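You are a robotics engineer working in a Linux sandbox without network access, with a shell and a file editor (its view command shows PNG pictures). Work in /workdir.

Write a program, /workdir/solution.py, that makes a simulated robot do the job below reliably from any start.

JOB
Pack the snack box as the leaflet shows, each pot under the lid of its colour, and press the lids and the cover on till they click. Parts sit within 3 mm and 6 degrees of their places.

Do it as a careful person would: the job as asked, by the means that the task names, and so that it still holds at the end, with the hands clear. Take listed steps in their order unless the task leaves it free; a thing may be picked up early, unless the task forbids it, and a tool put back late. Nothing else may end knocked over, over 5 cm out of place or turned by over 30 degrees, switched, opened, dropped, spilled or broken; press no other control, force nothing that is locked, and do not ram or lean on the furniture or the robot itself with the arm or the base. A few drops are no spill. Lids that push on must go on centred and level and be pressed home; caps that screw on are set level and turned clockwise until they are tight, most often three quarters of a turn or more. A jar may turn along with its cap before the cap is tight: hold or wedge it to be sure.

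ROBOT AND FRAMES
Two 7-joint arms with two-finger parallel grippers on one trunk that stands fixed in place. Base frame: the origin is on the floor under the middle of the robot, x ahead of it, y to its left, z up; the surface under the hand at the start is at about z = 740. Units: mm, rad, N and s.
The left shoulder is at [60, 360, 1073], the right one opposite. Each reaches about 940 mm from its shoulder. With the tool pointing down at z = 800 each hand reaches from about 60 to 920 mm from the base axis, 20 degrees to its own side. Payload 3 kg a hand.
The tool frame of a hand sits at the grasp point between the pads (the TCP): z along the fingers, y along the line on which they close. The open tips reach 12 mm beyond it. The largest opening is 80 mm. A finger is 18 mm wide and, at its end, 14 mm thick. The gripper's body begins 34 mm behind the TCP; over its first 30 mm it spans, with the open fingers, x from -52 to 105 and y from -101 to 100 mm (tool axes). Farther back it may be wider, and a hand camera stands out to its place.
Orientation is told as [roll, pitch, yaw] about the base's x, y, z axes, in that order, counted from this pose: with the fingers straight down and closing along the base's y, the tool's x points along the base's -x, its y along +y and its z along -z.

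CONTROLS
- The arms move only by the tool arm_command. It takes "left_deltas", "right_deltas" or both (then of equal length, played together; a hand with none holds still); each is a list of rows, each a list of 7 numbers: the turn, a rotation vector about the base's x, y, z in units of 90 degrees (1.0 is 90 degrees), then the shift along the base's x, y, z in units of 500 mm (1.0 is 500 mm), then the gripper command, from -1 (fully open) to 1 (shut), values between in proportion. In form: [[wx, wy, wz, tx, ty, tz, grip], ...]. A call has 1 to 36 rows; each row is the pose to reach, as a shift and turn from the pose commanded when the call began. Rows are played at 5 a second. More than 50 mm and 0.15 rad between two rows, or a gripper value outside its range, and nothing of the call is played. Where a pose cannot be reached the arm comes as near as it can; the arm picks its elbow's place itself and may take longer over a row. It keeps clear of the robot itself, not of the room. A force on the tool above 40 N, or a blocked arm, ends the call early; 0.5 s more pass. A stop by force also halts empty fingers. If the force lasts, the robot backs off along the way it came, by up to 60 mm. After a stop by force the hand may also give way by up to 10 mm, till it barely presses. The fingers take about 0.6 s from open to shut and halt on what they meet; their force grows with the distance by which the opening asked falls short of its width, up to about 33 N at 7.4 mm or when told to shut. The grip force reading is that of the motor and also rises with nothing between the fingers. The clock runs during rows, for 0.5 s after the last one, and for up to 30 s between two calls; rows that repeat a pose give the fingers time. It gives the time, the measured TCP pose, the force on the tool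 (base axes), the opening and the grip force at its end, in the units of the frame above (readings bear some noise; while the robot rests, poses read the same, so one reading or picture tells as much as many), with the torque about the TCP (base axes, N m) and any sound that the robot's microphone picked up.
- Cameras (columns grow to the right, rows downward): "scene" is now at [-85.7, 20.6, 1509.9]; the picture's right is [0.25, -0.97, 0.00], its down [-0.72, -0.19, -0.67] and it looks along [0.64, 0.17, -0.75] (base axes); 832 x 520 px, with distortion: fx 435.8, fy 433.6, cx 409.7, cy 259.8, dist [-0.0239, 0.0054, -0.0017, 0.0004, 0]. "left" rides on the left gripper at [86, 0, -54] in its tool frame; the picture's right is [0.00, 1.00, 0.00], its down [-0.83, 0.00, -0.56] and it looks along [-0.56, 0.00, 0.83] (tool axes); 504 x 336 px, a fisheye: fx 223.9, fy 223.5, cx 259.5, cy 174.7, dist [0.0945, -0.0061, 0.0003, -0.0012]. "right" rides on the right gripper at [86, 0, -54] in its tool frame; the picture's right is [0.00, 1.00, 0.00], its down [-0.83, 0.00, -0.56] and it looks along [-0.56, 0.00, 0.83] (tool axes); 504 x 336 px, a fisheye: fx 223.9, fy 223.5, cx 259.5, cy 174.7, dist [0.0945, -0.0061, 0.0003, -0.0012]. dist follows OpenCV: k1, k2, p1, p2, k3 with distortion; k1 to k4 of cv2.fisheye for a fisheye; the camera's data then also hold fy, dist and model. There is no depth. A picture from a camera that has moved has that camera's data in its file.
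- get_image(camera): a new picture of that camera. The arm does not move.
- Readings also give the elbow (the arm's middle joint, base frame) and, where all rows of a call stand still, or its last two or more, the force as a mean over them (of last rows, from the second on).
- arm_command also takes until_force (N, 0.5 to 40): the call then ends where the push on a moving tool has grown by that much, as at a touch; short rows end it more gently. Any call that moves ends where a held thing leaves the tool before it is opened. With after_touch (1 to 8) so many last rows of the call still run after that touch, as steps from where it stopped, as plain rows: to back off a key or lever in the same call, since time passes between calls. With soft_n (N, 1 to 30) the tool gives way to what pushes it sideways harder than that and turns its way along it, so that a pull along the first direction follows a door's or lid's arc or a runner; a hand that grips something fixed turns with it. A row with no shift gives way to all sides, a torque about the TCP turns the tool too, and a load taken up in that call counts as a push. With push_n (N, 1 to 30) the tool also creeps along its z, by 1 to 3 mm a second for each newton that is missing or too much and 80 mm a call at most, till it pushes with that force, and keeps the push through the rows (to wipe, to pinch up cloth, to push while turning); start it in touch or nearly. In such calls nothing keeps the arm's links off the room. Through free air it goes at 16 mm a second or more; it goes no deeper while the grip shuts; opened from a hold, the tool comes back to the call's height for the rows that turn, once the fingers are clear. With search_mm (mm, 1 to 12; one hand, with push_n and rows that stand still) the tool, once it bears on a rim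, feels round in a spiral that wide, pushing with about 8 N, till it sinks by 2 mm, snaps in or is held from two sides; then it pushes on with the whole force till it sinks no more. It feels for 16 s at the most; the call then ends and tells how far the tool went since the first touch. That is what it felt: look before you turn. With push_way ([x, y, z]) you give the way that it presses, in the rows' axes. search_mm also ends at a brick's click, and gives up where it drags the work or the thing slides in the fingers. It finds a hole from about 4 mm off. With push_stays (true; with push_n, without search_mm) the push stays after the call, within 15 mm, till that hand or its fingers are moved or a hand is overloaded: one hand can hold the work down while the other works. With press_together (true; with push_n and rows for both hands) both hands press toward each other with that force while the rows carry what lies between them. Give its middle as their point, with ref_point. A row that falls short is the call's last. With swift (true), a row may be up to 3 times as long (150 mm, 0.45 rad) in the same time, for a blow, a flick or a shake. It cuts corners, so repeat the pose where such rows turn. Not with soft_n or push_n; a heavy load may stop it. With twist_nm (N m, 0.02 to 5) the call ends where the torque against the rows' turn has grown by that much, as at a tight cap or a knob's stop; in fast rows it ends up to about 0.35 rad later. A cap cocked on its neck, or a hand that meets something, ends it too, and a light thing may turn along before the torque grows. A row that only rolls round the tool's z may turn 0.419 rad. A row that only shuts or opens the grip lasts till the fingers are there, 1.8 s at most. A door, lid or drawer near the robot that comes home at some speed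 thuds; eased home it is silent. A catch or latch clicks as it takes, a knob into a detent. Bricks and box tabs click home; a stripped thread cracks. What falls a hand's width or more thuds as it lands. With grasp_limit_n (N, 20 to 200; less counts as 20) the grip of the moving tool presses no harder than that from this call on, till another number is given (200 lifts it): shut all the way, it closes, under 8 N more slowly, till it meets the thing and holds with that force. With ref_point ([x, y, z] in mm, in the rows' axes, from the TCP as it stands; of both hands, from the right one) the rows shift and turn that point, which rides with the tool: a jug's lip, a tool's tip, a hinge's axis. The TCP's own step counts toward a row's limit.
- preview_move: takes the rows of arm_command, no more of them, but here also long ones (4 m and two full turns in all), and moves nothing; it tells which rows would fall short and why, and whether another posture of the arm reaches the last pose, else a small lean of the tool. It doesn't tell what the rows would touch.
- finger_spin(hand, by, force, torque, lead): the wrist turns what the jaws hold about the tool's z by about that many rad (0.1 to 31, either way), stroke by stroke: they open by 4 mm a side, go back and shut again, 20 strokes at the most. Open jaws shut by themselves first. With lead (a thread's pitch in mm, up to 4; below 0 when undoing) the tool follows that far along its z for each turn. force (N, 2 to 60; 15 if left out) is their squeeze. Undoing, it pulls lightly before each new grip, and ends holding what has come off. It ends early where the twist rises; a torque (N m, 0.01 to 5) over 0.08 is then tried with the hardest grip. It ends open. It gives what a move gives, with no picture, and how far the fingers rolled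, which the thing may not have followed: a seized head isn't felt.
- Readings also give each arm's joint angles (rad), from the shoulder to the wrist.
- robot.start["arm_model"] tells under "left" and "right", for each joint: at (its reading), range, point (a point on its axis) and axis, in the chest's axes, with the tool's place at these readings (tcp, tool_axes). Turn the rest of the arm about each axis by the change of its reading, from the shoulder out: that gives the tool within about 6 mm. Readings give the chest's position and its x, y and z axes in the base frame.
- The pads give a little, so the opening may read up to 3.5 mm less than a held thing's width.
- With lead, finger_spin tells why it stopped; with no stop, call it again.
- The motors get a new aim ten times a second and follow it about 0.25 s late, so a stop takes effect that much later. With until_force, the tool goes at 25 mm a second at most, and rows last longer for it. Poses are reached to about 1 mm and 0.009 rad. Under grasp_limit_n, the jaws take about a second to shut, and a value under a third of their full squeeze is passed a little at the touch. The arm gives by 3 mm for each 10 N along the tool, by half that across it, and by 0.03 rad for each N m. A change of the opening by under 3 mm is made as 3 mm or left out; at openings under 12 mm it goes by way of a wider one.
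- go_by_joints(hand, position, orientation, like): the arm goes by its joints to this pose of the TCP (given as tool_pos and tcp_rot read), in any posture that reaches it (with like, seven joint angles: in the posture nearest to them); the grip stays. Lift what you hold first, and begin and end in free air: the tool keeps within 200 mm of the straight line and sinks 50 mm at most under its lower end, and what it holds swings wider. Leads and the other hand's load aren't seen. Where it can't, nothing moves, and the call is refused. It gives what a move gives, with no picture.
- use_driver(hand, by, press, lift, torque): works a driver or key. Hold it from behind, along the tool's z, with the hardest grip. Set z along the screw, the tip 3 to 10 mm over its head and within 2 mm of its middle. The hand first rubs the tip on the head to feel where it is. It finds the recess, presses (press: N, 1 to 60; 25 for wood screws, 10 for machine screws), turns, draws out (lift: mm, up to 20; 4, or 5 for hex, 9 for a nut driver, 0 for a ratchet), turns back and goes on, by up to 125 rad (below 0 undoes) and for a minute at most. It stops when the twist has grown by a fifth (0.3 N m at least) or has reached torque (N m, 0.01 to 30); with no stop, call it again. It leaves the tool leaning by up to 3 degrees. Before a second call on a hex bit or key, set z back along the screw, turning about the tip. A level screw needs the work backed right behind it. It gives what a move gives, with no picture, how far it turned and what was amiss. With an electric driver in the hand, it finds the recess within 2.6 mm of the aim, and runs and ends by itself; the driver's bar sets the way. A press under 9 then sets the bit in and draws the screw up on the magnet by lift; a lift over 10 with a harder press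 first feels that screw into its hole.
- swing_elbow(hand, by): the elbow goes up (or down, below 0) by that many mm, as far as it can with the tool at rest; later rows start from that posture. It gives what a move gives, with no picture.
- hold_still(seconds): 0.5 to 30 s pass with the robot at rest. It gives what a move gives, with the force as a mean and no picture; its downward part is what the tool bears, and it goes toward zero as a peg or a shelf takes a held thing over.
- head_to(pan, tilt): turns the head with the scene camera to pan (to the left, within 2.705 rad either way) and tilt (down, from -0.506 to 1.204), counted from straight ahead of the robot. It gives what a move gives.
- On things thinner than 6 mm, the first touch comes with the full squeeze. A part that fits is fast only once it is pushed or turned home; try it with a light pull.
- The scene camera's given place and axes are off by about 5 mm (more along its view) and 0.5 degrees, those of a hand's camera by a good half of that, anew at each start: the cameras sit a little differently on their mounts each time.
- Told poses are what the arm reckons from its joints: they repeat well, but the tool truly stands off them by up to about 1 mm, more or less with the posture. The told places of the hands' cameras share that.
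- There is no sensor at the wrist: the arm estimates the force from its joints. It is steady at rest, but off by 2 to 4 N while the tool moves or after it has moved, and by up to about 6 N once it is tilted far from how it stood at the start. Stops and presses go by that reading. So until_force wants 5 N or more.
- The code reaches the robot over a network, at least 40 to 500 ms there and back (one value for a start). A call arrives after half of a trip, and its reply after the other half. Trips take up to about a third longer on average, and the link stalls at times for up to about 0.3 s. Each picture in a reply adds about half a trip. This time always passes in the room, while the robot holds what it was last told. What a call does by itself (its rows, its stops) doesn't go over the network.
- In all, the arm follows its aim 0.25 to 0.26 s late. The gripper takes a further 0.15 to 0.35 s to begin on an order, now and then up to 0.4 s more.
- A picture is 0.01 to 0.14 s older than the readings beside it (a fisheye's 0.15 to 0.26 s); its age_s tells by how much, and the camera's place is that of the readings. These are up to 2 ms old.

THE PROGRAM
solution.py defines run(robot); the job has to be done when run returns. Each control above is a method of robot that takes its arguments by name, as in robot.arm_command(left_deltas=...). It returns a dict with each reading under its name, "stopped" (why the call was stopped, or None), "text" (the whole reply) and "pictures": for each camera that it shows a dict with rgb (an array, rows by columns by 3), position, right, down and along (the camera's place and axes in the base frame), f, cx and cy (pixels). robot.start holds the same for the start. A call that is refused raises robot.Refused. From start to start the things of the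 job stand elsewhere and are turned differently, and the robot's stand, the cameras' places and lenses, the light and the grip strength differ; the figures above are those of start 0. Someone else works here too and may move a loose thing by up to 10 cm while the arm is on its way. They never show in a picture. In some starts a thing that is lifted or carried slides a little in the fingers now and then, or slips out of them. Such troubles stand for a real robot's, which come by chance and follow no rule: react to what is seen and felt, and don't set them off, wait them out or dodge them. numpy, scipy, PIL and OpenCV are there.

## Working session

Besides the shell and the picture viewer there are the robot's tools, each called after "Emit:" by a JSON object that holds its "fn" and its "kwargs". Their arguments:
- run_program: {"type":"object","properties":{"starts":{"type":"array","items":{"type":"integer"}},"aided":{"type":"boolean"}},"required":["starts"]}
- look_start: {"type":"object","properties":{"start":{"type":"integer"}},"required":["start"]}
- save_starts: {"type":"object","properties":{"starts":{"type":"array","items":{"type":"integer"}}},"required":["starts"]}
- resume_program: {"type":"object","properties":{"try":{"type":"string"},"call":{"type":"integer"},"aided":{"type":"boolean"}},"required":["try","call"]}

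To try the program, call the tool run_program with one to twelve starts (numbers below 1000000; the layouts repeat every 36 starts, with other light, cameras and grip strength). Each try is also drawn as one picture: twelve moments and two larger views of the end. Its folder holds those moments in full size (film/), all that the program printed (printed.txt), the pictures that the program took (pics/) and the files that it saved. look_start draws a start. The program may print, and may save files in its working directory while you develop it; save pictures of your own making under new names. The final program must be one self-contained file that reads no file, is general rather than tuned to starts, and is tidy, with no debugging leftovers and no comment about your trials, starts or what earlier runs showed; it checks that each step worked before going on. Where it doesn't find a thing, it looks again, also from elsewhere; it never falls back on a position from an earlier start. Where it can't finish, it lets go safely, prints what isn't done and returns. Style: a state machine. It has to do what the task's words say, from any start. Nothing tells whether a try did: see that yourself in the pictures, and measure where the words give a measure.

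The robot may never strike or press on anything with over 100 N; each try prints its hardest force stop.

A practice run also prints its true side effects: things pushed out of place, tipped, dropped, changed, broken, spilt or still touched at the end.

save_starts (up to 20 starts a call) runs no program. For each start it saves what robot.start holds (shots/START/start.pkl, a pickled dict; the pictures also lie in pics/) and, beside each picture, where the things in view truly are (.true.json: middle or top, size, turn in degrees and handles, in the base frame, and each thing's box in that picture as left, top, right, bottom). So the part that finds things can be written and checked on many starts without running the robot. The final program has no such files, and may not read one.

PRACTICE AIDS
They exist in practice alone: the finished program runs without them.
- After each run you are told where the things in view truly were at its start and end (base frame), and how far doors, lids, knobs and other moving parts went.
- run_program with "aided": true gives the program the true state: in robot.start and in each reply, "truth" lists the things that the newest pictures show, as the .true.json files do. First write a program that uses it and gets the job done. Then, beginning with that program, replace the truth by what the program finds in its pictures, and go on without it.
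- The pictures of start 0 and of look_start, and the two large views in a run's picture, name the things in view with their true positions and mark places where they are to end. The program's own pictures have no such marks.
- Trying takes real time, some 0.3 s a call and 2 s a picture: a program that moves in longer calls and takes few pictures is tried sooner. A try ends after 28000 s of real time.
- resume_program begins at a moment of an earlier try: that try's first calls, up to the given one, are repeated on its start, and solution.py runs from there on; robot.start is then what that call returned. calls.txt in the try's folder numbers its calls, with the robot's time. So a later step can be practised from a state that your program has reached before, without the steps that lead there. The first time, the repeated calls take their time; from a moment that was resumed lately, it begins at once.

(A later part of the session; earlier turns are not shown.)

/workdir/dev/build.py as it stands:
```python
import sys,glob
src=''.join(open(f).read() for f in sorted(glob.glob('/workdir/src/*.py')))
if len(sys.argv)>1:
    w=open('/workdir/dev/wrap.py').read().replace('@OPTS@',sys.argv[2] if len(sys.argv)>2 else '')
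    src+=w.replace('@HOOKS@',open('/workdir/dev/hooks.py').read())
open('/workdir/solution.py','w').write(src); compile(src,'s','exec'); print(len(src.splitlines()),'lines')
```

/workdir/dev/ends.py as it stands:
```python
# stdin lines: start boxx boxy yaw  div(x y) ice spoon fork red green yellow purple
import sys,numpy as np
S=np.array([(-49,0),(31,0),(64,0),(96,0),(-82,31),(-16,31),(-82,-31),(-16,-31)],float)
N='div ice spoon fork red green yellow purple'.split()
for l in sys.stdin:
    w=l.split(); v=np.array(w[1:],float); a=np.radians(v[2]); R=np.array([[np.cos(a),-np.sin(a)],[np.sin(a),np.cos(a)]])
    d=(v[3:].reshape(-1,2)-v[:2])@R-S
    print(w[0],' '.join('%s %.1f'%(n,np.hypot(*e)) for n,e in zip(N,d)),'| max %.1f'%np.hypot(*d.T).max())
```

Emit:
{"fn": "run_program", "kwargs": {"starts": [132,133,134,135,136,137,138,139,140,141,142,143]}}

```text
start 132: the program ran to its end; ended at 978 s after 487 calls; force stops 0; side effects: none; picture: runs/036_start132/film.png
truly, at the start (base frame, mm): teal snack box middle [504.0, 7.0, 757.0], turned -126.0 degrees; white divider middle [701.0, 23.0, 759.0], turned -65.0 degrees; yellow divider middle [741.0, 41.0, 759.0], turned -65.0 degrees; ice pack middle [777.0, 193.0, 763.0], turned 156.0 degrees; green toddler spoon middle [912.0, 284.0, 746.0], turned -94.0 degrees; orange toddler fork middle [725.0, 328.0, 746.0], turned -1.0 degrees; red snack pot middle [365.0, -220.0, 762.0], turned -111.0 degrees; green snack pot middle [568.0, -231.0, 762.0], turned 161.0 degrees; yellow snack pot middle [682.0, -243.0, 762.0], turned 43.0 degrees; purple snack pot middle [458.0, -243.0, 762.0], turned -15.0 degrees; red pot lid middle [880.0, -329.0, 745.0], turned 159.0 degrees; green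 pot lid middle [747.0, -130.0, 745.0], turned 44.0 degrees; yellow pot lid middle [777.0, -353.0, 745.0], turned -131.0 degrees; purple pot lid middle [604.0, -427.0, 745.0], turned -132.0 degrees; snack box cover middle [528.0, 290.0, 776.0], turned -156.0 degrees; small drainer middle [721.0, 32.0, 746.0], turned -65.0 degrees
truly, at the end (base frame, mm): teal snack box middle [506.0, 11.0, 757.0], turned -126.0 degrees; white divider middle [534.0, 51.0, 759.0], turned -126.0 degrees; yellow divider middle [534.0, 51.0, 759.0], turned -36.0 degrees; ice pack middle [487.0, -13.0, 767.0], turned -125.0 degrees; green toddler spoon middle [470.0, -41.0, 774.0], turned -126.0 degrees; orange toddler fork middle [449.0, -66.0, 774.0], turned -126.0 degrees; red snack pot middle [578.0, 60.0, 766.0], turned -66.0 degrees; green snack pot middle [540.0, 5.0, 766.0], turned 176.0 degrees; yellow snack pot middle [529.0, 96.0, 766.0], turned 89.0 degrees; purple snack pot middle [491.0, 42.0, 766.0], turned 16.0 degrees; red pot lid middle [578.0, 60.0, 786.0], turned -158.0 degrees; green pot lid middle [540.0, 5.0, 786.0], turned 77.0 degrees; yellow pot lid middle [529.0, 96.0, 786.0], turned -77.0 degrees; purple pot lid middle [491.0, 42.0, 786.0], turned -74.0 degrees; snack box cover middle [506.0, 11.0, 795.0], turned 54.0 degrees
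The box is packed and closed.

start 133: the program ran to its end; ended at 816 s after 384 calls; force stops 0; side effects: none; picture: runs/036_start133/film.png
truly, at the start (base frame, mm): teal snack box middle [595.0, 0.0, 757.0], turned -90.0 degrees; white divider middle [741.0, -49.0, 759.0], turned -112.0 degrees; yellow divider middle [781.0, -65.0, 759.0], turned -112.0 degrees; ice pack middle [900.0, 385.0, 763.0], turned 88.0 degrees; green toddler spoon middle [764.0, 101.0, 746.0], turned 21.0 degrees; orange toddler fork middle [756.0, 307.0, 746.0], turned -58.0 degrees; red snack pot middle [441.0, -11.0, 762.0], turned 144.0 degrees; green snack pot middle [424.0, -206.0, 762.0], turned -111.0 degrees; yellow snack pot middle [631.0, -191.0, 762.0], turned 146.0 degrees; purple snack pot middle [579.0, -341.0, 762.0], turned -150.0 degrees; red pot lid middle [718.0, -450.0, 745.0], turned -116.0 degrees; green pot lid middle [545.0, -214.0, 745.0], turned 174.0 degrees; yellow pot lid middle [793.0, -198.0, 745.0], turned 123.0 degrees; purple pot lid middle [436.0, -394.0, 745.0], turned 46.0 degrees; snack box cover middle [433.0, 261.0, 776.0], turned 159.0 degrees; small drainer middle [761.0, -57.0, 746.0], turned -112.0 degrees
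truly, at the end (base frame, mm): teal snack box middle [597.0, 2.0, 757.0], turned -90.0 degrees; white divider middle [597.0, 51.0, 759.0], turned -90.0 degrees; yellow divider middle [597.0, 51.0, 759.0], turned 180.0 degrees; ice pack middle [597.0, -29.0, 767.0], turned 90.0 degrees; green toddler spoon middle [595.0, -62.0, 774.0], turned -90.0 degrees; orange toddler fork middle [596.0, -94.0, 774.0], turned -90.0 degrees; red snack pot middle [628.0, 83.0, 766.0], turned 145.0 degrees; green snack pot middle [629.0, 17.0, 766.0], turned -96.0 degrees; yellow snack pot middle [565.0, 84.0, 766.0], turned 139.0 degrees; purple snack pot middle [566.0, 19.0, 766.0], turned -140.0 degrees; red pot lid middle [628.0, 83.0, 786.0], turned -108.0 degrees; green pot lid middle [629.0, 17.0, 786.0], turned 166.0 degrees; yellow pot lid middle [565.0, 84.0, 786.0], turned 108.0 degrees; purple pot lid middle [566.0, 19.0, 786.0], turned 137.0 degrees; snack box cover middle [597.0, 2.0, 795.0], turned 90.0 degrees
The box is packed and closed.

start 134: the program ran to its end; ended at 1083 s after 500 calls; force stops 0; side effects: none; picture: runs/036_start134/film.png
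truly, at the start (base frame, mm): teal snack box middle [591.0, 67.0, 757.0], turned -94.0 degrees; white divider middle [734.0, -2.0, 759.0], turned -67.0 degrees; yellow divider middle [774.0, 15.0, 759.0], turned -67.0 degrees; ice pack middle [748.0, 174.0, 763.0], turned -121.0 degrees; green toddler spoon middle [885.0, 361.0, 746.0], turned -136.0 degrees; orange toddler fork middle [761.0, 428.0, 746.0], turned 83.0 degrees; red snack pot middle [859.0, -280.0, 762.0], turned -113.0 degrees; green snack pot middle [648.0, -245.0, 762.0], turned 161.0 degrees; yellow snack pot middle [468.0, -120.0, 762.0], turned -114.0 degrees; purple snack pot middle [467.0, -8.0, 762.0], turned 1.0 degrees; red pot lid middle [485.0, -437.0, 745.0], turned -75.0 degrees; green pot lid middle [671.0, -155.0, 745.0], turned -100.0 degrees; yellow pot lid middle [765.0, -248.0, 745.0], turned 11.0 degrees; purple pot lid middle [530.0, -257.0, 745.0], turned 32.0 degrees; snack box cover middle [558.0, 377.0, 776.0], turned 57.0 degrees; small drainer middle [754.0, 7.0, 746.0], turned -67.0 degrees
truly, at the end (base frame, mm): teal snack box middle [590.0, 68.0, 757.0], turned -94.0 degrees; white divider middle [594.0, 117.0, 759.0], turned -94.0 degrees; yellow divider middle [593.0, 117.0, 759.0], turned -4.0 degrees; ice pack middle [589.0, 37.0, 767.0], turned -94.0 degrees; green toddler spoon middle [585.0, 4.0, 774.0], turned -94.0 degrees; orange toddler fork middle [584.0, -28.0, 774.0], turned -94.0 degrees; red snack pot middle [627.0, 149.0, 766.0], turned -140.0 degrees; green snack pot middle [621.0, 81.0, 766.0], turned -166.0 degrees; yellow snack pot middle [565.0, 153.0, 766.0], turned -141.0 degrees; purple snack pot middle [560.0, 85.0, 766.0], turned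 13.0 degrees; red pot lid middle [627.0, 149.0, 786.0], turned 11.0 degrees; green pot lid middle [621.0, 81.0, 786.0], turned -111.0 degrees; yellow pot lid middle [565.0, 153.0, 786.0], turned 89.0 degrees; purple pot lid middle [560.0, 85.0, 786.0], turned 95.0 degrees; snack box cover middle [590.0, 68.0, 795.0], turned 86.0 degrees
The box is packed and closed.

start 135: the program ran to its end; ended at 1420 s after 632 calls; force stops 0; side effects: none; picture: runs/036_start135/film.png
truly, at the start (base frame, mm): teal snack box middle [491.0, 103.0, 757.0], turned -10.0 degrees; white divider middle [670.0, 200.0, 759.0], turned -97.0 degrees; yellow divider middle [714.0, 195.0, 759.0], turned -97.0 degrees; ice pack middle [710.0, 332.0, 763.0], turned -87.0 degrees; green toddler spoon middle [721.0, 456.0, 746.0], turned 161.0 degrees; orange toddler fork middle [847.0, 405.0, 746.0], turned -109.0 degrees; red snack pot middle [745.0, 19.0, 762.0], turned 67.0 degrees; green snack pot middle [762.0, -121.0, 762.0], turned 143.0 degrees; yellow snack pot middle [602.0, -55.0, 762.0], turned 45.0 degrees; purple snack pot middle [686.0, -233.0, 762.0], turned -64.0 degrees; red pot lid middle [373.0, -119.0, 745.0], turned -113.0 degrees; green pot lid middle [911.0, -166.0, 745.0], turned 10.0 degrees; yellow pot lid middle [666.0, -375.0, 745.0], turned 167.0 degrees; purple pot lid middle [469.0, -223.0, 745.0], turned 121.0 degrees; snack box cover middle [479.0, 398.0, 776.0], turned -49.0 degrees; small drainer middle [692.0, 197.0, 746.0], turned -97.0 degrees
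truly, at the end (base frame, mm): teal snack box middle [489.0, 104.0, 757.0], turned -10.0 degrees; white divider middle [441.0, 112.0, 759.0], turned -10.0 degrees; yellow divider middle [441.0, 112.0, 759.0], turned -100.0 degrees; ice pack middle [520.0, 98.0, 767.0], turned 170.0 degrees; green toddler spoon middle [551.0, 92.0, 774.0], turned -10.0 degrees; orange toddler fork middle [583.0, 87.0, 774.0], turned -10.0 degrees; red snack pot middle [413.0, 147.0, 766.0], turned 72.0 degrees; green snack pot middle [479.0, 137.0, 766.0], turned -144.0 degrees; yellow snack pot middle [403.0, 87.0, 766.0], turned 111.0 degrees; purple snack pot middle [469.0, 76.0, 766.0], turned 9.0 degrees; red pot lid middle [413.0, 147.0, 786.0], turned -78.0 degrees; green pot lid middle [479.0, 137.0, 786.0], turned 77.0 degrees; yellow pot lid middle [403.0, 87.0, 786.0], turned -113.0 degrees; purple pot lid middle [469.0, 76.0, 786.0], turned 89.0 degrees; snack box cover middle [489.0, 104.0, 795.0], turned -10.0 degrees
The box is packed and closed.

start 136: the program ran to its end; ended at 858 s after 392 calls; force stops 0; side effects: none; picture: runs/036_start136/film.png
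truly, at the start (base frame, mm): teal snack box middle [523.0, 225.0, 757.0], turned -3.0 degrees; white divider middle [614.0, 7.0, 759.0], turned -77.0 degrees; yellow divider middle [657.0, 16.0, 759.0], turned -77.0 degrees; ice pack middle [952.0, 368.0, 763.0], turned -118.0 degrees; green toddler spoon middle [780.0, 460.0, 746.0], turned -162.0 degrees; orange toddler fork middle [750.0, 193.0, 746.0], turned -140.0 degrees; red snack pot middle [686.0, -234.0, 762.0], turned -156.0 degrees; green snack pot middle [434.0, -9.0, 762.0], turned 0.0 degrees; yellow snack pot middle [682.0, -351.0, 762.0], turned 137.0 degrees; purple snack pot middle [790.0, -241.0, 762.0], turned 49.0 degrees; red pot lid middle [621.0, -110.0, 745.0], turned -75.0 degrees; green pot lid middle [732.0, -143.0, 745.0], turned 158.0 degrees; yellow pot lid middle [475.0, -175.0, 745.0], turned -144.0 degrees; purple pot lid middle [485.0, -275.0, 745.0], turned 157.0 degrees; snack box cover middle [608.0, 480.0, 776.0], turned -105.0 degrees; small drainer middle [636.0, 12.0, 746.0], turned -77.0 degrees
truly, at the end (base frame, mm): teal snack box middle [526.0, 225.0, 757.0], turned -3.0 degrees; white divider middle [476.0, 228.0, 759.0], turned -3.0 degrees; yellow divider middle [476.0, 228.0, 759.0], turned -93.0 degrees; ice pack middle [557.0, 225.0, 767.0], turned -3.0 degrees; green toddler spoon middle [589.0, 221.0, 774.0], turned -3.0 degrees; orange toddler fork middle [622.0, 221.0, 774.0], turned -3.0 degrees; red snack pot middle [446.0, 261.0, 766.0], turned -108.0 degrees; green snack pot middle [512.0, 256.0, 766.0], turned 50.0 degrees; yellow snack pot middle [442.0, 200.0, 766.0], turned 179.0 degrees; purple snack pot middle [508.0, 194.0, 766.0],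 turned 31.0 degrees; red pot lid middle [446.0, 261.0, 786.0], turned -48.0 degrees; green pot lid middle [512.0, 256.0, 786.0], turned -123.0 degrees; yellow pot lid middle [442.0, 200.0, 786.0], turned -87.0 degrees; purple pot lid middle [508.0, 194.0, 786.0], turned -45.0 degrees; snack box cover middle [526.0, 225.0, 795.0], turned -3.0 degrees
The box is packed and closed.

start 137: the program ran to its end; ended at 1772 s after 672 calls; force stops 19, the hardest at 139 N; side effects: none; picture: runs/036_start137/film.png
truly, at the start (base frame, mm): teal snack box middle [603.0, 48.0, 757.0], turned -90.0 degrees; white divider middle [729.0, 6.0, 759.0], turned -92.0 degrees; yellow divider middle [773.0, 5.0, 759.0], turned -92.0 degrees; ice pack middle [724.0, 244.0, 763.0], turned 4.0 degrees; green toddler spoon middle [801.0, 216.0, 746.0], turned -176.0 degrees; orange toddler fork middle [834.0, 389.0, 746.0], turned -30.0 degrees; red snack pot middle [470.0, -88.0, 762.0], turned -2.0 degrees; green snack pot middle [440.0, -379.0, 762.0], turned 172.0 degrees; yellow snack pot middle [766.0, -129.0, 762.0], turned -96.0 degrees; purple snack pot middle [755.0, -251.0, 762.0], turned -5.0 degrees; red pot lid middle [547.0, -359.0, 745.0], turned -61.0 degrees; green pot lid middle [658.0, -136.0, 745.0], turned 55.0 degrees; yellow pot lid middle [573.0, -125.0, 745.0], turned -94.0 degrees; purple pot lid middle [547.0, -243.0, 745.0], turned -78.0 degrees; snack box cover middle [619.0, 355.0, 776.0], turned 91.0 degrees; small drainer middle [751.0, 5.0, 746.0], turned -92.0 degrees
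truly, at the end (base frame, mm): teal snack box middle [574.0, 72.0, 757.0], turned -87.0 degrees; white divider middle [572.0, 121.0, 759.0], turned -87.0 degrees; yellow divider middle [571.0, 121.0, 759.0], turned 3.0 degrees; ice pack middle [575.0, 40.0, 767.0], turned 93.0 degrees; green toddler spoon middle [578.0, 8.0, 774.0], turned -87.0 degrees; orange toddler fork middle [579.0, -24.0, 774.0], turned -87.0 degrees; red snack pot middle [602.0, 156.0, 766.0], turned 15.0 degrees; green snack pot middle [605.0, 89.0, 766.0], turned -140.0 degrees; yellow snack pot middle [539.0, 153.0, 766.0], turned -100.0 degrees; purple snack pot middle [543.0, 86.0, 766.0], turned 73.0 degrees; red pot lid middle [602.0, 156.0, 786.0], turned 25.0 degrees; green pot lid middle [605.0, 89.0, 786.0], turned 42.0 degrees; yellow pot lid middle [539.0, 153.0, 786.0], turned -109.0 degrees; purple pot lid middle [543.0, 86.0, 786.0], turned -8.0 degrees; snack box cover middle [574.0, 72.0, 795.0], turned 93.0 degrees
The box is packed and closed.

start 138: the program ran to its end; ended at 948 s after 448 calls; force stops 0; side effects: none; picture: runs/036_start138/film.png
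truly, at the start (base frame, mm): teal snack box middle [550.0, 193.0, 757.0], turned 175.0 degrees; white divider middle [731.0, 193.0, 759.0], turned -91.0 degrees; yellow divider middle [775.0, 192.0, 759.0], turned -91.0 degrees; ice pack middle [696.0, 315.0, 763.0], turned 90.0 degrees; green toddler spoon middle [721.0, 547.0, 746.0], turned -6.0 degrees; orange toddler fork middle [816.0, 530.0, 746.0], turned -81.0 degrees; red snack pot middle [588.0, -177.0, 762.0], turned -56.0 degrees; green snack pot middle [497.0, -25.0, 762.0], turned 23.0 degrees; yellow snack pot middle [682.0, 11.0, 762.0], turned 158.0 degrees; purple snack pot middle [388.0, -57.0, 762.0], turned -55.0 degrees; red pot lid middle [708.0, -199.0, 745.0], turned -8.0 degrees; green pot lid middle [801.0, 73.0, 745.0], turned -171.0 degrees; yellow pot lid middle [778.0, -44.0, 745.0], turned 70.0 degrees; purple pot lid middle [698.0, -76.0, 745.0], turned -2.0 degrees; snack box cover middle [548.0, 520.0, 776.0], turned 133.0 degrees; small drainer middle [753.0, 192.0, 746.0], turned -91.0 degrees
truly, at the end (base frame, mm): teal snack box middle [553.0, 193.0, 757.0], turned 175.0 degrees; white divider middle [602.0, 188.0, 759.0], turned -5.0 degrees; yellow divider middle [602.0, 188.0, 759.0], turned -95.0 degrees; ice pack middle [523.0, 195.0, 767.0], turned -5.0 degrees; green toddler spoon middle [489.0, 198.0, 774.0], turned 175.0 degrees; orange toddler fork middle [457.0, 200.0, 774.0], turned 175.0 degrees; red snack pot middle [632.0, 155.0, 766.0], turned -23.0 degrees; green snack pot middle [567.0, 160.0, 766.0], turned 71.0 degrees; yellow snack pot middle [639.0, 216.0, 766.0], turned 169.0 degrees; purple snack pot middle [571.0, 223.0, 766.0], turned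 0.0 degrees; red pot lid middle [632.0, 155.0, 786.0], turned 54.0 degrees; green pot lid middle [567.0, 160.0, 786.0], turned 71.0 degrees; yellow pot lid middle [639.0, 216.0, 786.0], turned 94.0 degrees; purple pot lid middle [571.0, 223.0, 786.0], turned -90.0 degrees; snack box cover middle [553.0, 193.0, 795.0], turned 175.0 degrees
The box is packed and closed.

start 139: the program ran to its end; ended at 900 s after 403 calls; force stops 0; side effects: none; picture: runs/036_start139/film.png
truly, at the start (base frame, mm): teal snack box middle [501.0, 220.0, 757.0], turned -172.0 degrees; white divider middle [688.0, 155.0, 759.0], turned -80.0 degrees; yellow divider middle [731.0, 163.0, 759.0], turned -80.0 degrees; ice pack middle [714.0, 342.0, 763.0], turned -163.0 degrees; green toddler spoon middle [649.0, 493.0, 746.0], turned -8.0 degrees; orange toddler fork middle [790.0, 353.0, 746.0], turned -160.0 degrees; red snack pot middle [539.0, 76.0, 762.0], turned 50.0 degrees; green snack pot middle [562.0, -11.0, 762.0], turned 171.0 degrees; yellow snack pot middle [747.0, -3.0, 762.0], turned -167.0 degrees; purple snack pot middle [598.0, -133.0, 762.0], turned -158.0 degrees; red pot lid middle [469.0, -146.0, 745.0], turned -126.0 degrees; green pot lid middle [764.0, -294.0, 745.0], turned 59.0 degrees; yellow pot lid middle [726.0, -157.0, 745.0], turned -86.0 degrees; purple pot lid middle [581.0, -241.0, 745.0], turned 180.0 degrees; snack box cover middle [491.0, 508.0, 776.0], turned 117.0 degrees; small drainer middle [709.0, 159.0, 746.0], turned -80.0 degrees
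truly, at the end (base frame, mm): teal snack box middle [504.0, 221.0, 757.0], turned -172.0 degrees; white divider middle [552.0, 227.0, 759.0], turned 8.0 degrees; yellow divider middle [552.0, 227.0, 759.0], turned -82.0 degrees; ice pack middle [473.0, 215.0, 767.0], turned -172.0 degrees; green toddler spoon middle [440.0, 211.0, 774.0], turned -172.0 degrees; orange toddler fork middle [408.0, 207.0, 774.0], turned -173.0 degrees; red snack pot middle [589.0, 201.0, 766.0], turned 74.0 degrees; green snack pot middle [525.0, 192.0, 766.0], turned -137.0 degrees; yellow snack pot middle [581.0, 261.0, 766.0], turned -144.0 degrees; purple snack pot middle [517.0, 253.0, 766.0], turned -98.0 degrees; red pot lid middle [589.0, 201.0, 786.0], turned -66.0 degrees; green pot lid middle [525.0, 192.0, 786.0], turned 53.0 degrees; yellow pot lid middle [581.0, 261.0, 786.0], turned -49.0 degrees; purple pot lid middle [517.0, 253.0, 786.0], turned 165.0 degrees; snack box cover middle [504.0, 221.0, 795.0], turned -172.0 degrees
The box is packed and closed.

start 140: the program ran to its end; ended at 854 s after 427 calls; force stops 0; side effects: none; picture: runs/036_start140/film.png
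truly, at the start (base frame, mm): teal snack box middle [491.0, 223.0, 757.0], turned 153.0 degrees; white divider middle [733.0, 170.0, 759.0], turned -76.0 degrees; yellow divider middle [775.0, 181.0, 759.0], turned -76.0 degrees; ice pack middle [759.0, 310.0, 763.0], turned -104.0 degrees; green toddler spoon middle [694.0, 553.0, 746.0], turned -5.0 degrees; orange toddler fork middle [817.0, 579.0, 746.0], turned -144.0 degrees; red snack pot middle [749.0, -129.0, 762.0], turned 86.0 degrees; green snack pot middle [566.0, -27.0, 762.0], turned 96.0 degrees; yellow snack pot middle [657.0, -58.0, 762.0], turned -74.0 degrees; purple snack pot middle [480.0, -103.0, 762.0], turned 3.0 degrees; red pot lid middle [526.0, -219.0, 745.0], turned -127.0 degrees; green pot lid middle [767.0, 57.0, 745.0], turned 12.0 degrees; yellow pot lid middle [821.0, -232.0, 745.0], turned -124.0 degrees; purple pot lid middle [630.0, -165.0, 745.0], turned 5.0 degrees; snack box cover middle [565.0, 505.0, 776.0], turned -82.0 degrees; small drainer middle [754.0, 175.0, 746.0], turned -76.0 degrees
truly, at the end (base frame, mm): teal snack box middle [495.0, 222.0, 757.0], turned 153.0 degrees; white divider middle [538.0, 199.0, 759.0], turned -27.0 degrees; yellow divider middle [538.0, 199.0, 759.0], turned -117.0 degrees; ice pack middle [467.0, 235.0, 767.0], turned 153.0 degrees; green toddler spoon middle [438.0, 251.0, 774.0], turned 153.0 degrees; orange toddler fork middle [409.0, 266.0, 774.0], turned 153.0 degrees; red snack pot middle [553.0, 157.0, 766.0], turned 145.0 degrees; green snack pot middle [496.0, 186.0, 766.0], turned 114.0 degrees; yellow snack pot middle [581.0, 210.0, 766.0], turned -77.0 degrees; purple snack pot middle [524.0, 240.0, 766.0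], turned 28.0 degrees; red pot lid middle [553.0, 157.0, 786.0], turned -83.0 degrees; green pot lid middle [496.0, 186.0, 786.0], turned 15.0 degrees; yellow pot lid middle [581.0, 210.0, 786.0], turned -77.0 degrees; purple pot lid middle [524.0, 240.0, 786.0], turned 134.0 degrees; snack box cover middle [495.0, 222.0, 795.0], turned -27.0 degrees
The box is packed and closed.

start 141: the program ran to its end; ended at 909 s after 446 calls; force stops 0; side effects: none; picture: runs/036_start141/film.png
truly, at the start (base frame, mm): teal snack box middle [542.0, 82.0, 757.0], turned 9.0 degrees; white divider middle [716.0, 108.0, 759.0], turned -85.0 degrees; yellow divider middle [760.0, 112.0, 759.0], turned -85.0 degrees; ice pack middle [726.0, 252.0, 763.0], turned -109.0 degrees; green toddler spoon middle [885.0, 472.0, 746.0], turned -145.0 degrees; orange toddler fork middle [702.0, 505.0, 746.0], turned 73.0 degrees; red snack pot middle [365.0, -166.0, 762.0], turned -168.0 degrees; green snack pot middle [590.0, -295.0, 762.0], turned 44.0 degrees; yellow snack pot middle [505.0, -127.0, 762.0], turned 70.0 degrees; purple snack pot middle [850.0, -248.0, 762.0], turned 29.0 degrees; red pot lid middle [666.0, -195.0, 745.0], turned 135.0 degrees; green pot lid middle [673.0, -67.0, 745.0], turned 21.0 degrees; yellow pot lid middle [763.0, -108.0, 745.0], turned 157.0 degrees; purple pot lid middle [685.0, -303.0, 745.0], turned 175.0 degrees; snack box cover middle [493.0, 275.0, 776.0], turned -3.0 degrees; small drainer middle [738.0, 110.0, 746.0], turned -85.0 degrees
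truly, at the end (base frame, mm): teal snack box middle [542.0, 80.0, 757.0], turned 9.0 degrees; white divider middle [494.0, 72.0, 759.0], turned 9.0 degrees; yellow divider middle [494.0, 72.0, 759.0], turned -81.0 degrees; ice pack middle [572.0, 85.0, 767.0], turned -171.0 degrees; green toddler spoon middle [605.0, 87.0, 774.0], turned 9.0 degrees; orange toddler fork middle [637.0, 94.0, 774.0], turned 9.0 degrees; red snack pot middle [455.0, 97.0, 766.0], turned -144.0 degrees; green snack pot middle [520.0, 107.0, 766.0], turned 31.0 degrees; yellow snack pot middle [465.0, 37.0, 766.0], turned 93.0 degrees; purple snack pot middle [530.0, 48.0, 766.0], turned 53.0 degrees; red pot lid middle [455.0, 97.0, 786.0], turned 144.0 degrees; green pot lid middle [520.0, 107.0, 786.0], turned 103.0 degrees; yellow pot lid middle [465.0, 37.0, 786.0], turned 151.0 degrees; purple pot lid middle [530.0, 48.0, 786.0], turned 176.0 degrees; snack box cover middle [542.0, 80.0, 795.0], turned 9.0 degrees
The box is packed and closed.

start 142: the program ran to its end; ended at 948 s after 414 calls; force stops 0; side effects: none; picture: runs/036_start142/film.png
truly, at the start (base frame, mm): teal snack box middle [526.0, 169.0, 757.0], turned 77.0 degrees; white divider middle [730.0, 25.0, 759.0], turned -95.0 degrees; yellow divider middle [774.0, 21.0, 759.0], turned -95.0 degrees; ice pack middle [702.0, 268.0, 763.0], turned 48.0 degrees; green toddler spoon middle [678.0, 418.0, 746.0], turned 175.0 degrees; orange toddler fork middle [912.0, 393.0, 746.0], turned 175.0 degrees; red snack pot middle [543.0, -32.0, 762.0], turned -11.0 degrees; green snack pot middle [420.0, -137.0, 762.0], turned -96.0 degrees; yellow snack pot middle [752.0, -256.0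, 762.0], turned -26.0 degrees; purple snack pot middle [408.0, -224.0, 762.0], turned -99.0 degrees; red pot lid middle [615.0, -270.0, 745.0], turned 93.0 degrees; green pot lid middle [759.0, -152.0, 745.0], turned -126.0 degrees; yellow pot lid middle [612.0, -127.0, 745.0], turned 98.0 degrees; purple pot lid middle [534.0, -390.0, 745.0], turned 162.0 degrees; snack box cover middle [449.0, 450.0, 776.0], turned -161.0 degrees; small drainer middle [752.0, 23.0, 746.0], turned -95.0 degrees
truly, at the end (base frame, mm): teal snack box middle [527.0, 168.0, 757.0], turned 77.0 degrees; white divider middle [516.0, 120.0, 759.0], turned -103.0 degrees; yellow divider middle [516.0, 120.0, 759.0], turned -13.0 degrees; ice pack middle [536.0, 198.0, 767.0], turned 77.0 degrees; green toddler spoon middle [543.0, 231.0, 774.0], turned 77.0 degrees; orange toddler fork middle [549.0, 262.0, 774.0], turned 76.0 degrees; red snack pot middle [477.0, 95.0, 766.0], turned -9.0 degrees; green snack pot middle [493.0, 160.0, 766.0], turned -95.0 degrees; yellow snack pot middle [538.0, 82.0, 766.0], turned 39.0 degrees; purple snack pot middle [553.0, 146.0, 766.0], turned -52.0 degrees; red pot lid middle [477.0, 95.0, 786.0], turned 155.0 degrees; green pot lid middle [493.0, 160.0, 786.0], turned -147.0 degrees; yellow pot lid middle [538.0, 82.0, 786.0], turned 153.0 degrees; purple pot lid middle [553.0, 146.0, 786.0], turned -120.0 degrees; snack box cover middle [527.0, 168.0, 795.0], turned 77.0 degrees
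The box is packed and closed.

start 143: the program ran to its end; ended at 1299 s after 536 calls; force stops 0; side effects: none; picture: runs/036_start143/film.png
truly, at the start (base frame, mm): teal snack box middle [506.0, 14.0, 757.0], turned 48.0 degrees; white divider middle [697.0, 53.0, 759.0], turned -102.0 degrees; yellow divider middle [740.0, 44.0, 759.0], turned -102.0 degrees; ice pack middle [701.0, 241.0, 763.0], turned 16.0 degrees; green toddler spoon middle [735.0, 442.0, 746.0], turned 36.0 degrees; orange toddler fork middle [843.0, 311.0, 746.0], turned 153.0 degrees; red snack pot middle [450.0, -174.0, 762.0], turned 172.0 degrees; green snack pot middle [377.0, -293.0, 762.0], turned 114.0 degrees; yellow snack pot middle [479.0, -386.0, 762.0], turned -39.0 degrees; purple snack pot middle [598.0, -189.0, 762.0], turned -151.0 degrees; red pot lid middle [840.0, -364.0, 745.0], turned 171.0 degrees; green pot lid middle [728.0, -237.0, 745.0], turned 19.0 degrees; yellow pot lid middle [724.0, -355.0, 745.0], turned 140.0 degrees; purple pot lid middle [531.0, -294.0, 745.0], turned 105.0 degrees; snack box cover middle [446.0, 255.0, 776.0], turned 179.0 degrees; small drainer middle [719.0, 48.0, 746.0], turned -102.0 degrees
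truly, at the end (base frame, mm): teal snack box middle [509.0, 12.0, 757.0], turned 49.0 degrees; white divider middle [477.0, -25.0, 759.0], turned -131.0 degrees; yellow divider middle [477.0, -25.0, 759.0], turned 139.0 degrees; ice pack middle [530.0, 35.0, 767.0], turned 49.0 degrees; green toddler spoon middle [551.0, 59.0, 774.0], turned 49.0 degrees; orange toddler fork middle [572.0, 85.0, 774.0], turned 50.0 degrees; red snack pot middle [431.0, -31.0, 766.0], turned -146.0 degrees; green snack pot middle [474.0, 20.0, 766.0], turned 142.0 degrees; yellow snack pot middle [479.0, -70.0, 766.0], turned 26.0 degrees; purple snack pot middle [521.0, -21.0, 766.0], turned -124.0 degrees; red pot lid middle [431.0, -31.0, 786.0], turned -95.0 degrees; green pot lid middle [474.0, 20.0, 786.0], turned -22.0 degrees; yellow pot lid middle [479.0, -70.0, 786.0], turned -159.0 degrees; purple pot lid middle [521.0, -21.0, 786.0], turned 139.0 degrees; snack box cover middle [509.0, 12.0, 795.0], turned 49.0 degrees
The box is packed and closed.
```

```bash
cd /workdir; python3 dev/ends.py <<'EOF'
132 506 11 -126 534 51 487 -13 470 -41 449 -66 578 60 540 5 529 96 491 42
133 597 2 -90 597 51 597 -29 595 -62 596 -94 628 83 629 17 565 84 566 19
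134 590 68 -94 594 117 589 37 585 4 584 -28 627 149 621 81 565 153 560 85
135 489 104 -10 441 112 520 98 551 92 583 87 413 147 479 137 403 87 469 76
136 526 225 -3 476 228 557 225 589 221 622 221 446 261 512 256 442 200 508 194
137 574 72 -87 572 121 575 40 578 8 579 -24 602 156 605 89 539 153 543 86
138 553 193 175 602 188 523 195 489 198 457 200 632 155 567 160 639 216 571 223
139 504 221 -172 552 227 473 215 440 211 408 207 589 201 525 192 581 261 517 253
140 495 222 153 538 199 467 235 438 251 409 266 553 157 496 186 581 210 524 240
141 542 80 9 494 72 572 85 605 87 637 94 455 97 520 107 465 37 530 48
142 527 168 77 516 120 536 198 543 231 549 262 477 95 493 160 538 82 553 146
143 509 12 49 477 -25 530 35 551 59 572 85 431 -31 474 20 479 -70 521 -21
EOF
ls runs/036_start137 | head; ls runs/036_start137/pics | wc -l; sed -n 50,53p runs/036_start137/calls.txt | cut -c1-250; grep -i -c 'stop' runs/036_start137/calls.txt
```

```text
132 div 0.9 ice 1.3 spoon 1.6 fork 0.9 red 1.6 green 0.9 yellow 0.5 purple 0.7 | max 1.6
133 div 0.0 ice 0.0 spoon 2.0 fork 1.0 red 1.0 green 1.4 yellow 1.0 purple 1.0 | max 2.0
134 div 0.6 ice 1.2 spoon 0.6 fork 0.7 red 1.4 green 1.3 yellow 1.1 purple 1.1 | max 1.4
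135 div 0.6 ice 0.8 spoon 1.4 fork 0.6 red 1.9 green 0.5 yellow 0.7 purple 1.2 | max 1.9
136 div 1.2 ice 1.6 spoon 1.1 fork 1.0 red 0.8 green 0.9 yellow 1.7 purple 1.0 | max 1.7
137 div 0.6 ice 1.2 spoon 0.7 fork 0.1 red 1.4 green 1.1 yellow 0.8 purple 0.9 | max 1.4
138 div 0.8 ice 1.1 spoon 0.6 fork 1.4 red 0.0 green 1.1 yellow 1.8 purple 0.8 | max 1.8
139 div 1.0 ice 1.7 spoon 1.3 fork 1.1 red 0.9 green 1.0 yellow 2.1 purple 1.7 | max 2.1
140 div 1.0 ice 1.1 spoon 0.1 fork 0.6 red 1.0 green 1.4 yellow 2.6 purple 2.5 | max 2.6
141 div 0.5 ice 0.6 spoon 3.0 fork 1.0 red 1.4 green 1.7 yellow 1.0 purple 1.5 | max 3.0
142 div 0.3 ice 2.0 spoon 1.7 fork 0.6 red 1.4 green 0.6 yellow 1.2 purple 0.8 | max 2.0
143 div 0.1 ice 0.8 spoon 1.3 fork 0.5 red 1.7 green 1.1 yellow 0.5 purple 1.1 | max 1.7
calls.txt
film
film.png
pics
printed.txt
solution.py
338
50 117.0 s arm_command
51 119.5 s arm_command
52 121.5 s arm_command
53 125.0 s arm_command
0
```

View /workdir/runs/036_start137/film.png

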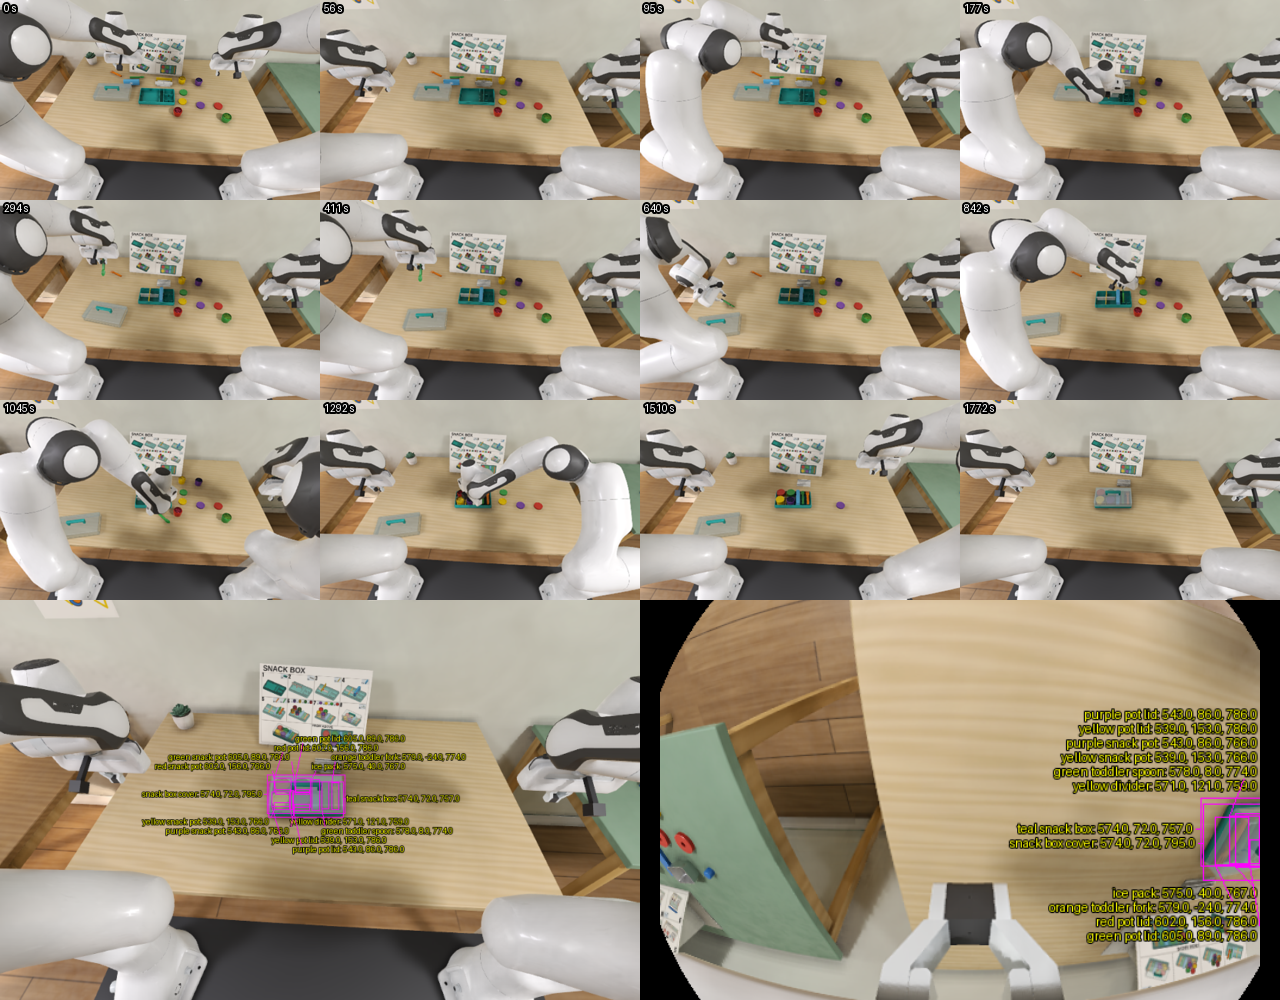

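```bash
cd /workdir; awk '$2>205 && $2<330' runs/036_start137/calls.txt | awk '{printf "%s:%s%s ", $1,int($2),($4=="arm_command"?"":substr($4,1,3))}'; echo; ls runs/036_start137/pics | grep png | sed -n 28,50p | tr '\n' ' '; python3 dev/build.py dev
```

```text
82:206 83:208 84:210 85:211get 86:215 87:215get 88:218 89:219get 90:220 91:224 92:224get 93:226 94:228 95:230 96:235 97:236get 98:238 99:244 100:246 101:249 102:250 103:251get 104:255 105:255get 106:262 107:265 108:265get 109:267 110:270 111:271get 112:272 113:275 114:277 115:282 116:285 117:292 118:293go_ 119:301 120:303 121:310 122:311go_ 123:318 124:320 125:326 126:328go_ 
082_left.png 085_left.png 088_left.png 096_left.png 109_left.png 112_left.png 114_left.png 117_left.png 123_left.png 130_left.png 132_left.png 136_left.png 139_left.png 250_left.png 252_left.png 254_left.png 256_left.png 258_left.png 260_left.png 264_left.png 266_left.png 269_left.png 274_left.png 2066 lines
```

Emit:
{"fn": "run_program", "kwargs": {"starts": [137], "aided": true}}

```text
start 137: the program ran to its end; ended at 654 s after 212 calls; force stops 33, the hardest at 323 N; side effects: sb spoon is still touched; picture: runs/037_start137/film.png
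truly, at the start (base frame, mm): teal snack box middle [603.0, 48.0, 757.0], turned -90.0 degrees; white divider middle [729.0, 6.0, 759.0], turned -92.0 degrees; yellow divider middle [773.0, 5.0, 759.0], turned -92.0 degrees; ice pack middle [724.0, 244.0, 763.0], turned 4.0 degrees; green toddler spoon middle [801.0, 216.0, 746.0], turned -176.0 degrees; orange toddler fork middle [834.0, 389.0, 746.0], turned -30.0 degrees; red snack pot middle [470.0, -88.0, 762.0], turned -2.0 degrees; green snack pot middle [440.0, -379.0, 762.0], turned 172.0 degrees; yellow snack pot middle [766.0, -129.0, 762.0], turned -96.0 degrees; purple snack pot middle [755.0, -251.0, 762.0], turned -5.0 degrees; red pot lid middle [547.0, -359.0, 745.0], turned -61.0 degrees; green pot lid middle [658.0, -136.0, 745.0], turned 55.0 degrees; yellow pot lid middle [573.0, -125.0, 745.0], turned -94.0 degrees; purple pot lid middle [547.0, -243.0, 745.0], turned -78.0 degrees; snack box cover middle [619.0, 355.0, 776.0], turned 91.0 degrees; small drainer middle [751.0, 5.0, 746.0], turned -92.0 degrees
truly, at the end (base frame, mm): teal snack box middle [602.0, 49.0, 757.0], turned -90.0 degrees; white divider middle [602.0, 98.0, 759.0], turned -90.0 degrees; yellow divider middle [602.0, 98.0, 759.0], turned 0.0 degrees; ice pack middle [602.0, 18.0, 767.0], turned 90.0 degrees; green toddler spoon middle [462.0, 337.0, 806.0], turned -158.0 degrees; orange toddler fork middle [834.0, 389.0, 746.0], turned -30.0 degrees; red snack pot middle [470.0, -88.0, 762.0], turned -2.0 degrees; green snack pot middle [440.0, -379.0, 762.0], turned 172.0 degrees; yellow snack pot middle [766.0, -129.0, 762.0], turned -96.0 degrees; purple snack pot middle [755.0, -251.0, 762.0], turned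 -5.0 degrees; red pot lid middle [547.0, -359.0, 745.0], turned -61.0 degrees; green pot lid middle [658.0, -136.0, 745.0], turned 55.0 degrees; yellow pot lid middle [573.0, -125.0, 745.0], turned -94.0 degrees; purple pot lid middle [547.0, -243.0, 745.0], turned -78.0 degrees; snack box cover middle [373.0, 338.0, 776.0], turned 93.0 degrees
The hand couldn't be parked.
Not in place: spoon, fork, red pot, green pot, yellow pot, purple pot, red lid, green lid, yellow lid, purple lid, cover
```

```bash
cd /workdir; awk '/^NEXT ice/{p=1} p' runs/037_start137/log.txt | sed "s/{'stops so far'.*hardest at/{/" | cut -c1-165 | head -48; tail -12 runs/037_start137/log.txt | sed "s/{'stops so far'.*hardest at/{/" | cut -c1-165
```

```text
NEXT ice pack left #103 t246
PLAN spoon left #103 t246
  pick STAGE left c18 lean41 slack98 open46 [-18.7 0.0 17.0]
APPROACH spoon left #103 t246
    #104 l 24 d [141.5 170.6 -25.8] -> [762.8 189.4 823.9] F [-2.0 0.2 -0.1] w 46.4 J [0.1 0.8 0.2]  
    #105 l 9 d [37.1 44.6 -6.7] -> [800.5 234.2 816.8] F [-0.4 -1.4 -0.6] w 46.4 J [-0.0 0.9 0.1]  
   fit spoon v[38] s0.98 n109 moved [-1.2 0.6 -0.1] err [0.3 0.7 0.0] yaw 0.3 tilt 0/0 
GRASP spoon left #106 t256
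    #107 l 3 d [-1.4 0.5 -10.0] -> [798.7 235.5 806.8] F [0.5 -0.2 0.4] w 46.4 J [-0.0 0.9 0.2]  
    #108 l 12 d [0.1 -0.2 -50.0] -> [799.2 234.7 756.7] F [-1.4 -2.4 -0.2] w 46.4 J [-0.0 1.0 0.2]  
  LOW -0.3
   fit spoon v[39] s0.83 n123 moved [-0.4 1.3 0.0] err [-0.1 2.0 0.1] yaw 0.2 tilt 0/0 
    #110 l 3 d [-0.4 1.3 0.1] -> [799.1 235.9 756.6] F [-1.0 -2.6 -0.6] w 46.4 J [-0.0 1.0 0.2]  
    #111 l 7 d [0.0 0.0 0.0] -> [799.2 235.8 756.8] F [-1.0 -2.4 -1.1] w 13.3 J [-0.0 1.0 0.2]  
    #112 l 6 d [0.0 0.0 20.0] -> [798.8 236.1 776.7] F [-0.8 -2.0 -2.5] w 13.3 J [-0.0 0.9 0.2]  
STAGE spoon left #112 t268
    #113 l 18 d [-341.5 21.7 4.7] -> [610.4 248.8 779.8] F [-0.9 -0.3 0.1] w 13.3 J [-0.2 0.6 0.4] STOP row 11 the force on the tool passed it { 40 N'}
RECOVER spoon left #113 t273
    #114 l 8 d [0.0 0.0 50.0] -> [610.6 249.0 830.5] F [-0.9 -2.1 -0.2] w 13.3 J [-0.2 0.5 0.4]  { 40 N'}
STAGE spoon left #114 t275
    #115 l 10 d [-153.1 8.8 -48.4] -> [474.4 256.8 797.8] F [-1.9 0.1 4.1] w 13.3 J [-0.2 0.3 0.4] STOP row 9  the force on the tool passed it { 48 N'}
RECOVER spoon left #115 t279
    #116 l 8 d [0.0 0.0 50.0] -> [474.9 257.2 846.9] F [-0.8 -1.7 -1.5] w 13.3 J [-0.2 0.1 0.4]  { 48 N'}
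STAGE spoon left #116 t282
    #117 l 28 d [95.5 103.1 162.4] -> [569.7 360.1 1009.4] F [-0.8 0.8 -0.2] w 13.3 J [-0.3 -0.0 0.3]  { 48 N'}
  UNWIND
    #119 l 32 d [-162.9 -102.3 -228.3] -> [466.4 260.8 798.1] F [-0.5 -1.0 3.2] w 13.3 J [-0.0 0.3 0.2] STOP row 31 the force on the tool passed it { 48 N'}
RECOVER spoon left #119 t299
    #120 l 8 d [0.0 0.0 50.0] -> [465.5 260.5 848.1] F [-0.8 -0.6 -1.1] w 13.3 J [-0.0 0.1 0.2]  { 48 N'}
STAGE spoon left #120 t301
    #121 l 27 d [103.8 99.3 161.9] -> [569.6 359.9 1009.5] F [-0.5 1.6 -0.7] w 13.3 J [-0.2 -0.0 0.2]  { 48 N'}
  UNWIND
    #123 l 32 d [-162.4 -102.2 -228.1] -> [464.9 263.7 798.8] F [-0.1 -1.1 -0.1] w 13.3 J [-0.0 0.3 0.2] STOP row 31 the force on the tool passed it { 50 N'}
RECOVER spoon left #123 t318
    #124 l 8 d [0.0 0.0 50.0] -> [466.2 263.3 848.4] F [-2.1 -2.4 0.0] w 13.3 J [-0.0 0.1 0.2]  { 50 N'}
STAGE spoon left #124 t321
    #125 l 27 d [104.8 96.4 161.3] -> [571.4 359.8 1009.3] F [-0.6 -1.2 -1.1] w 13.3 J [-0.2 -0.0 0.2]  { 50 N'}
  UNWIND
    #127 l 33 d [-162.6 -67.3 -228.2] -> [475.0 301.9 815.7] F [1.6 -1.2 2.7] w 13.3 J [-0.0 0.2 0.2] STOP row 29 the force on the tool passed it { 78 N'}
RECOVER spoon left #127 t336
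    #128 l 8 d [0.0 0.0 50.0] -> [477.4 302.3 866.4] F [-0.7 -0.5 -0.3] w 13.3 J [-0.0 0.0 0.2]  { 78 N'}
STAGE spoon left #128 t338
    #129 l 25 d [92.6 57.7 143.6] -> [570.7 360.3 1010.2] F [-3.1 -1.2 -0.1] w 13.3 J [-0.2 -0.0 0.1]  { 78 N'}
  UNWIND
    #131 l 33 d [-163.0 -32.9 -228.3] -> [480.9 331.9 814.0] F [-1.0 -1.4 1.5] w 13.3 J [-0.1 0.2 0.1] STOP row 28 the force on the tool passed it { 78 N'}
RECOVER spoon left #131 t352
    #132 l 8 d [0.0 0.0 50.0] -> [480.7 332.3 864.3] F [-1.9 1.0 -1.2] w 13.3 J [-0.1 0.0 0.1]  { 78 N'}
STAGE spoon left #132 t355
    #205 l 8 d [-23.5 0.1 -79.3] -> [428.3 361.9 800.0] F [-1.8 -0.2 -2.0] w 14.1 J [-0.1 0.2 -0.0] STOP row 6  the force on the tool passed it { 323 N'}
RECOVER spoon left #205 t622
    #206 l 8 d [0.0 0.0 50.0] -> [428.9 362.0 850.3] F [-1.0 -2.7 -1.1] w 14.1 J [-0.1 -0.0 -0.0]  { 323 N'}
STAGE spoon left #206 t625
    #207 l 27 d [141.6 -1.9 159.9] -> [570.7 360.1 1010.2] F [0.5 1.1 -2.0] w 14.1 J [-0.1 -0.0 0.1]  { 323 N'}
  UNWIND
    #209 l 33 d [-197.4 3.4 -228.6] -> [449.0 363.1 812.6] F [-0.8 -1.7 -1.0] w 14.1 J [-0.2 0.2 0.1] STOP row 28 the force on the tool passed it { 323 N'}
FINISH spoon left #209 t640
    #210 l 26 d [121.0 -3.1 197.4] -> [570.3 359.5 1009.8] F [-1.6 0.8 -0.4] w 14.1 J [-0.2 -0.0 0.2]  { 323 N'}
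  UNWIND
    #212 l 33 d [-197.9 2.4 -228.3] -> [448.6 362.5 812.4] F [-1.9 0.3 0.6] w 14.1 J [-0.1 0.2 0.0] STOP row 28 the force on the tool passed it { 323 N'}
real 647 cpu 38
```

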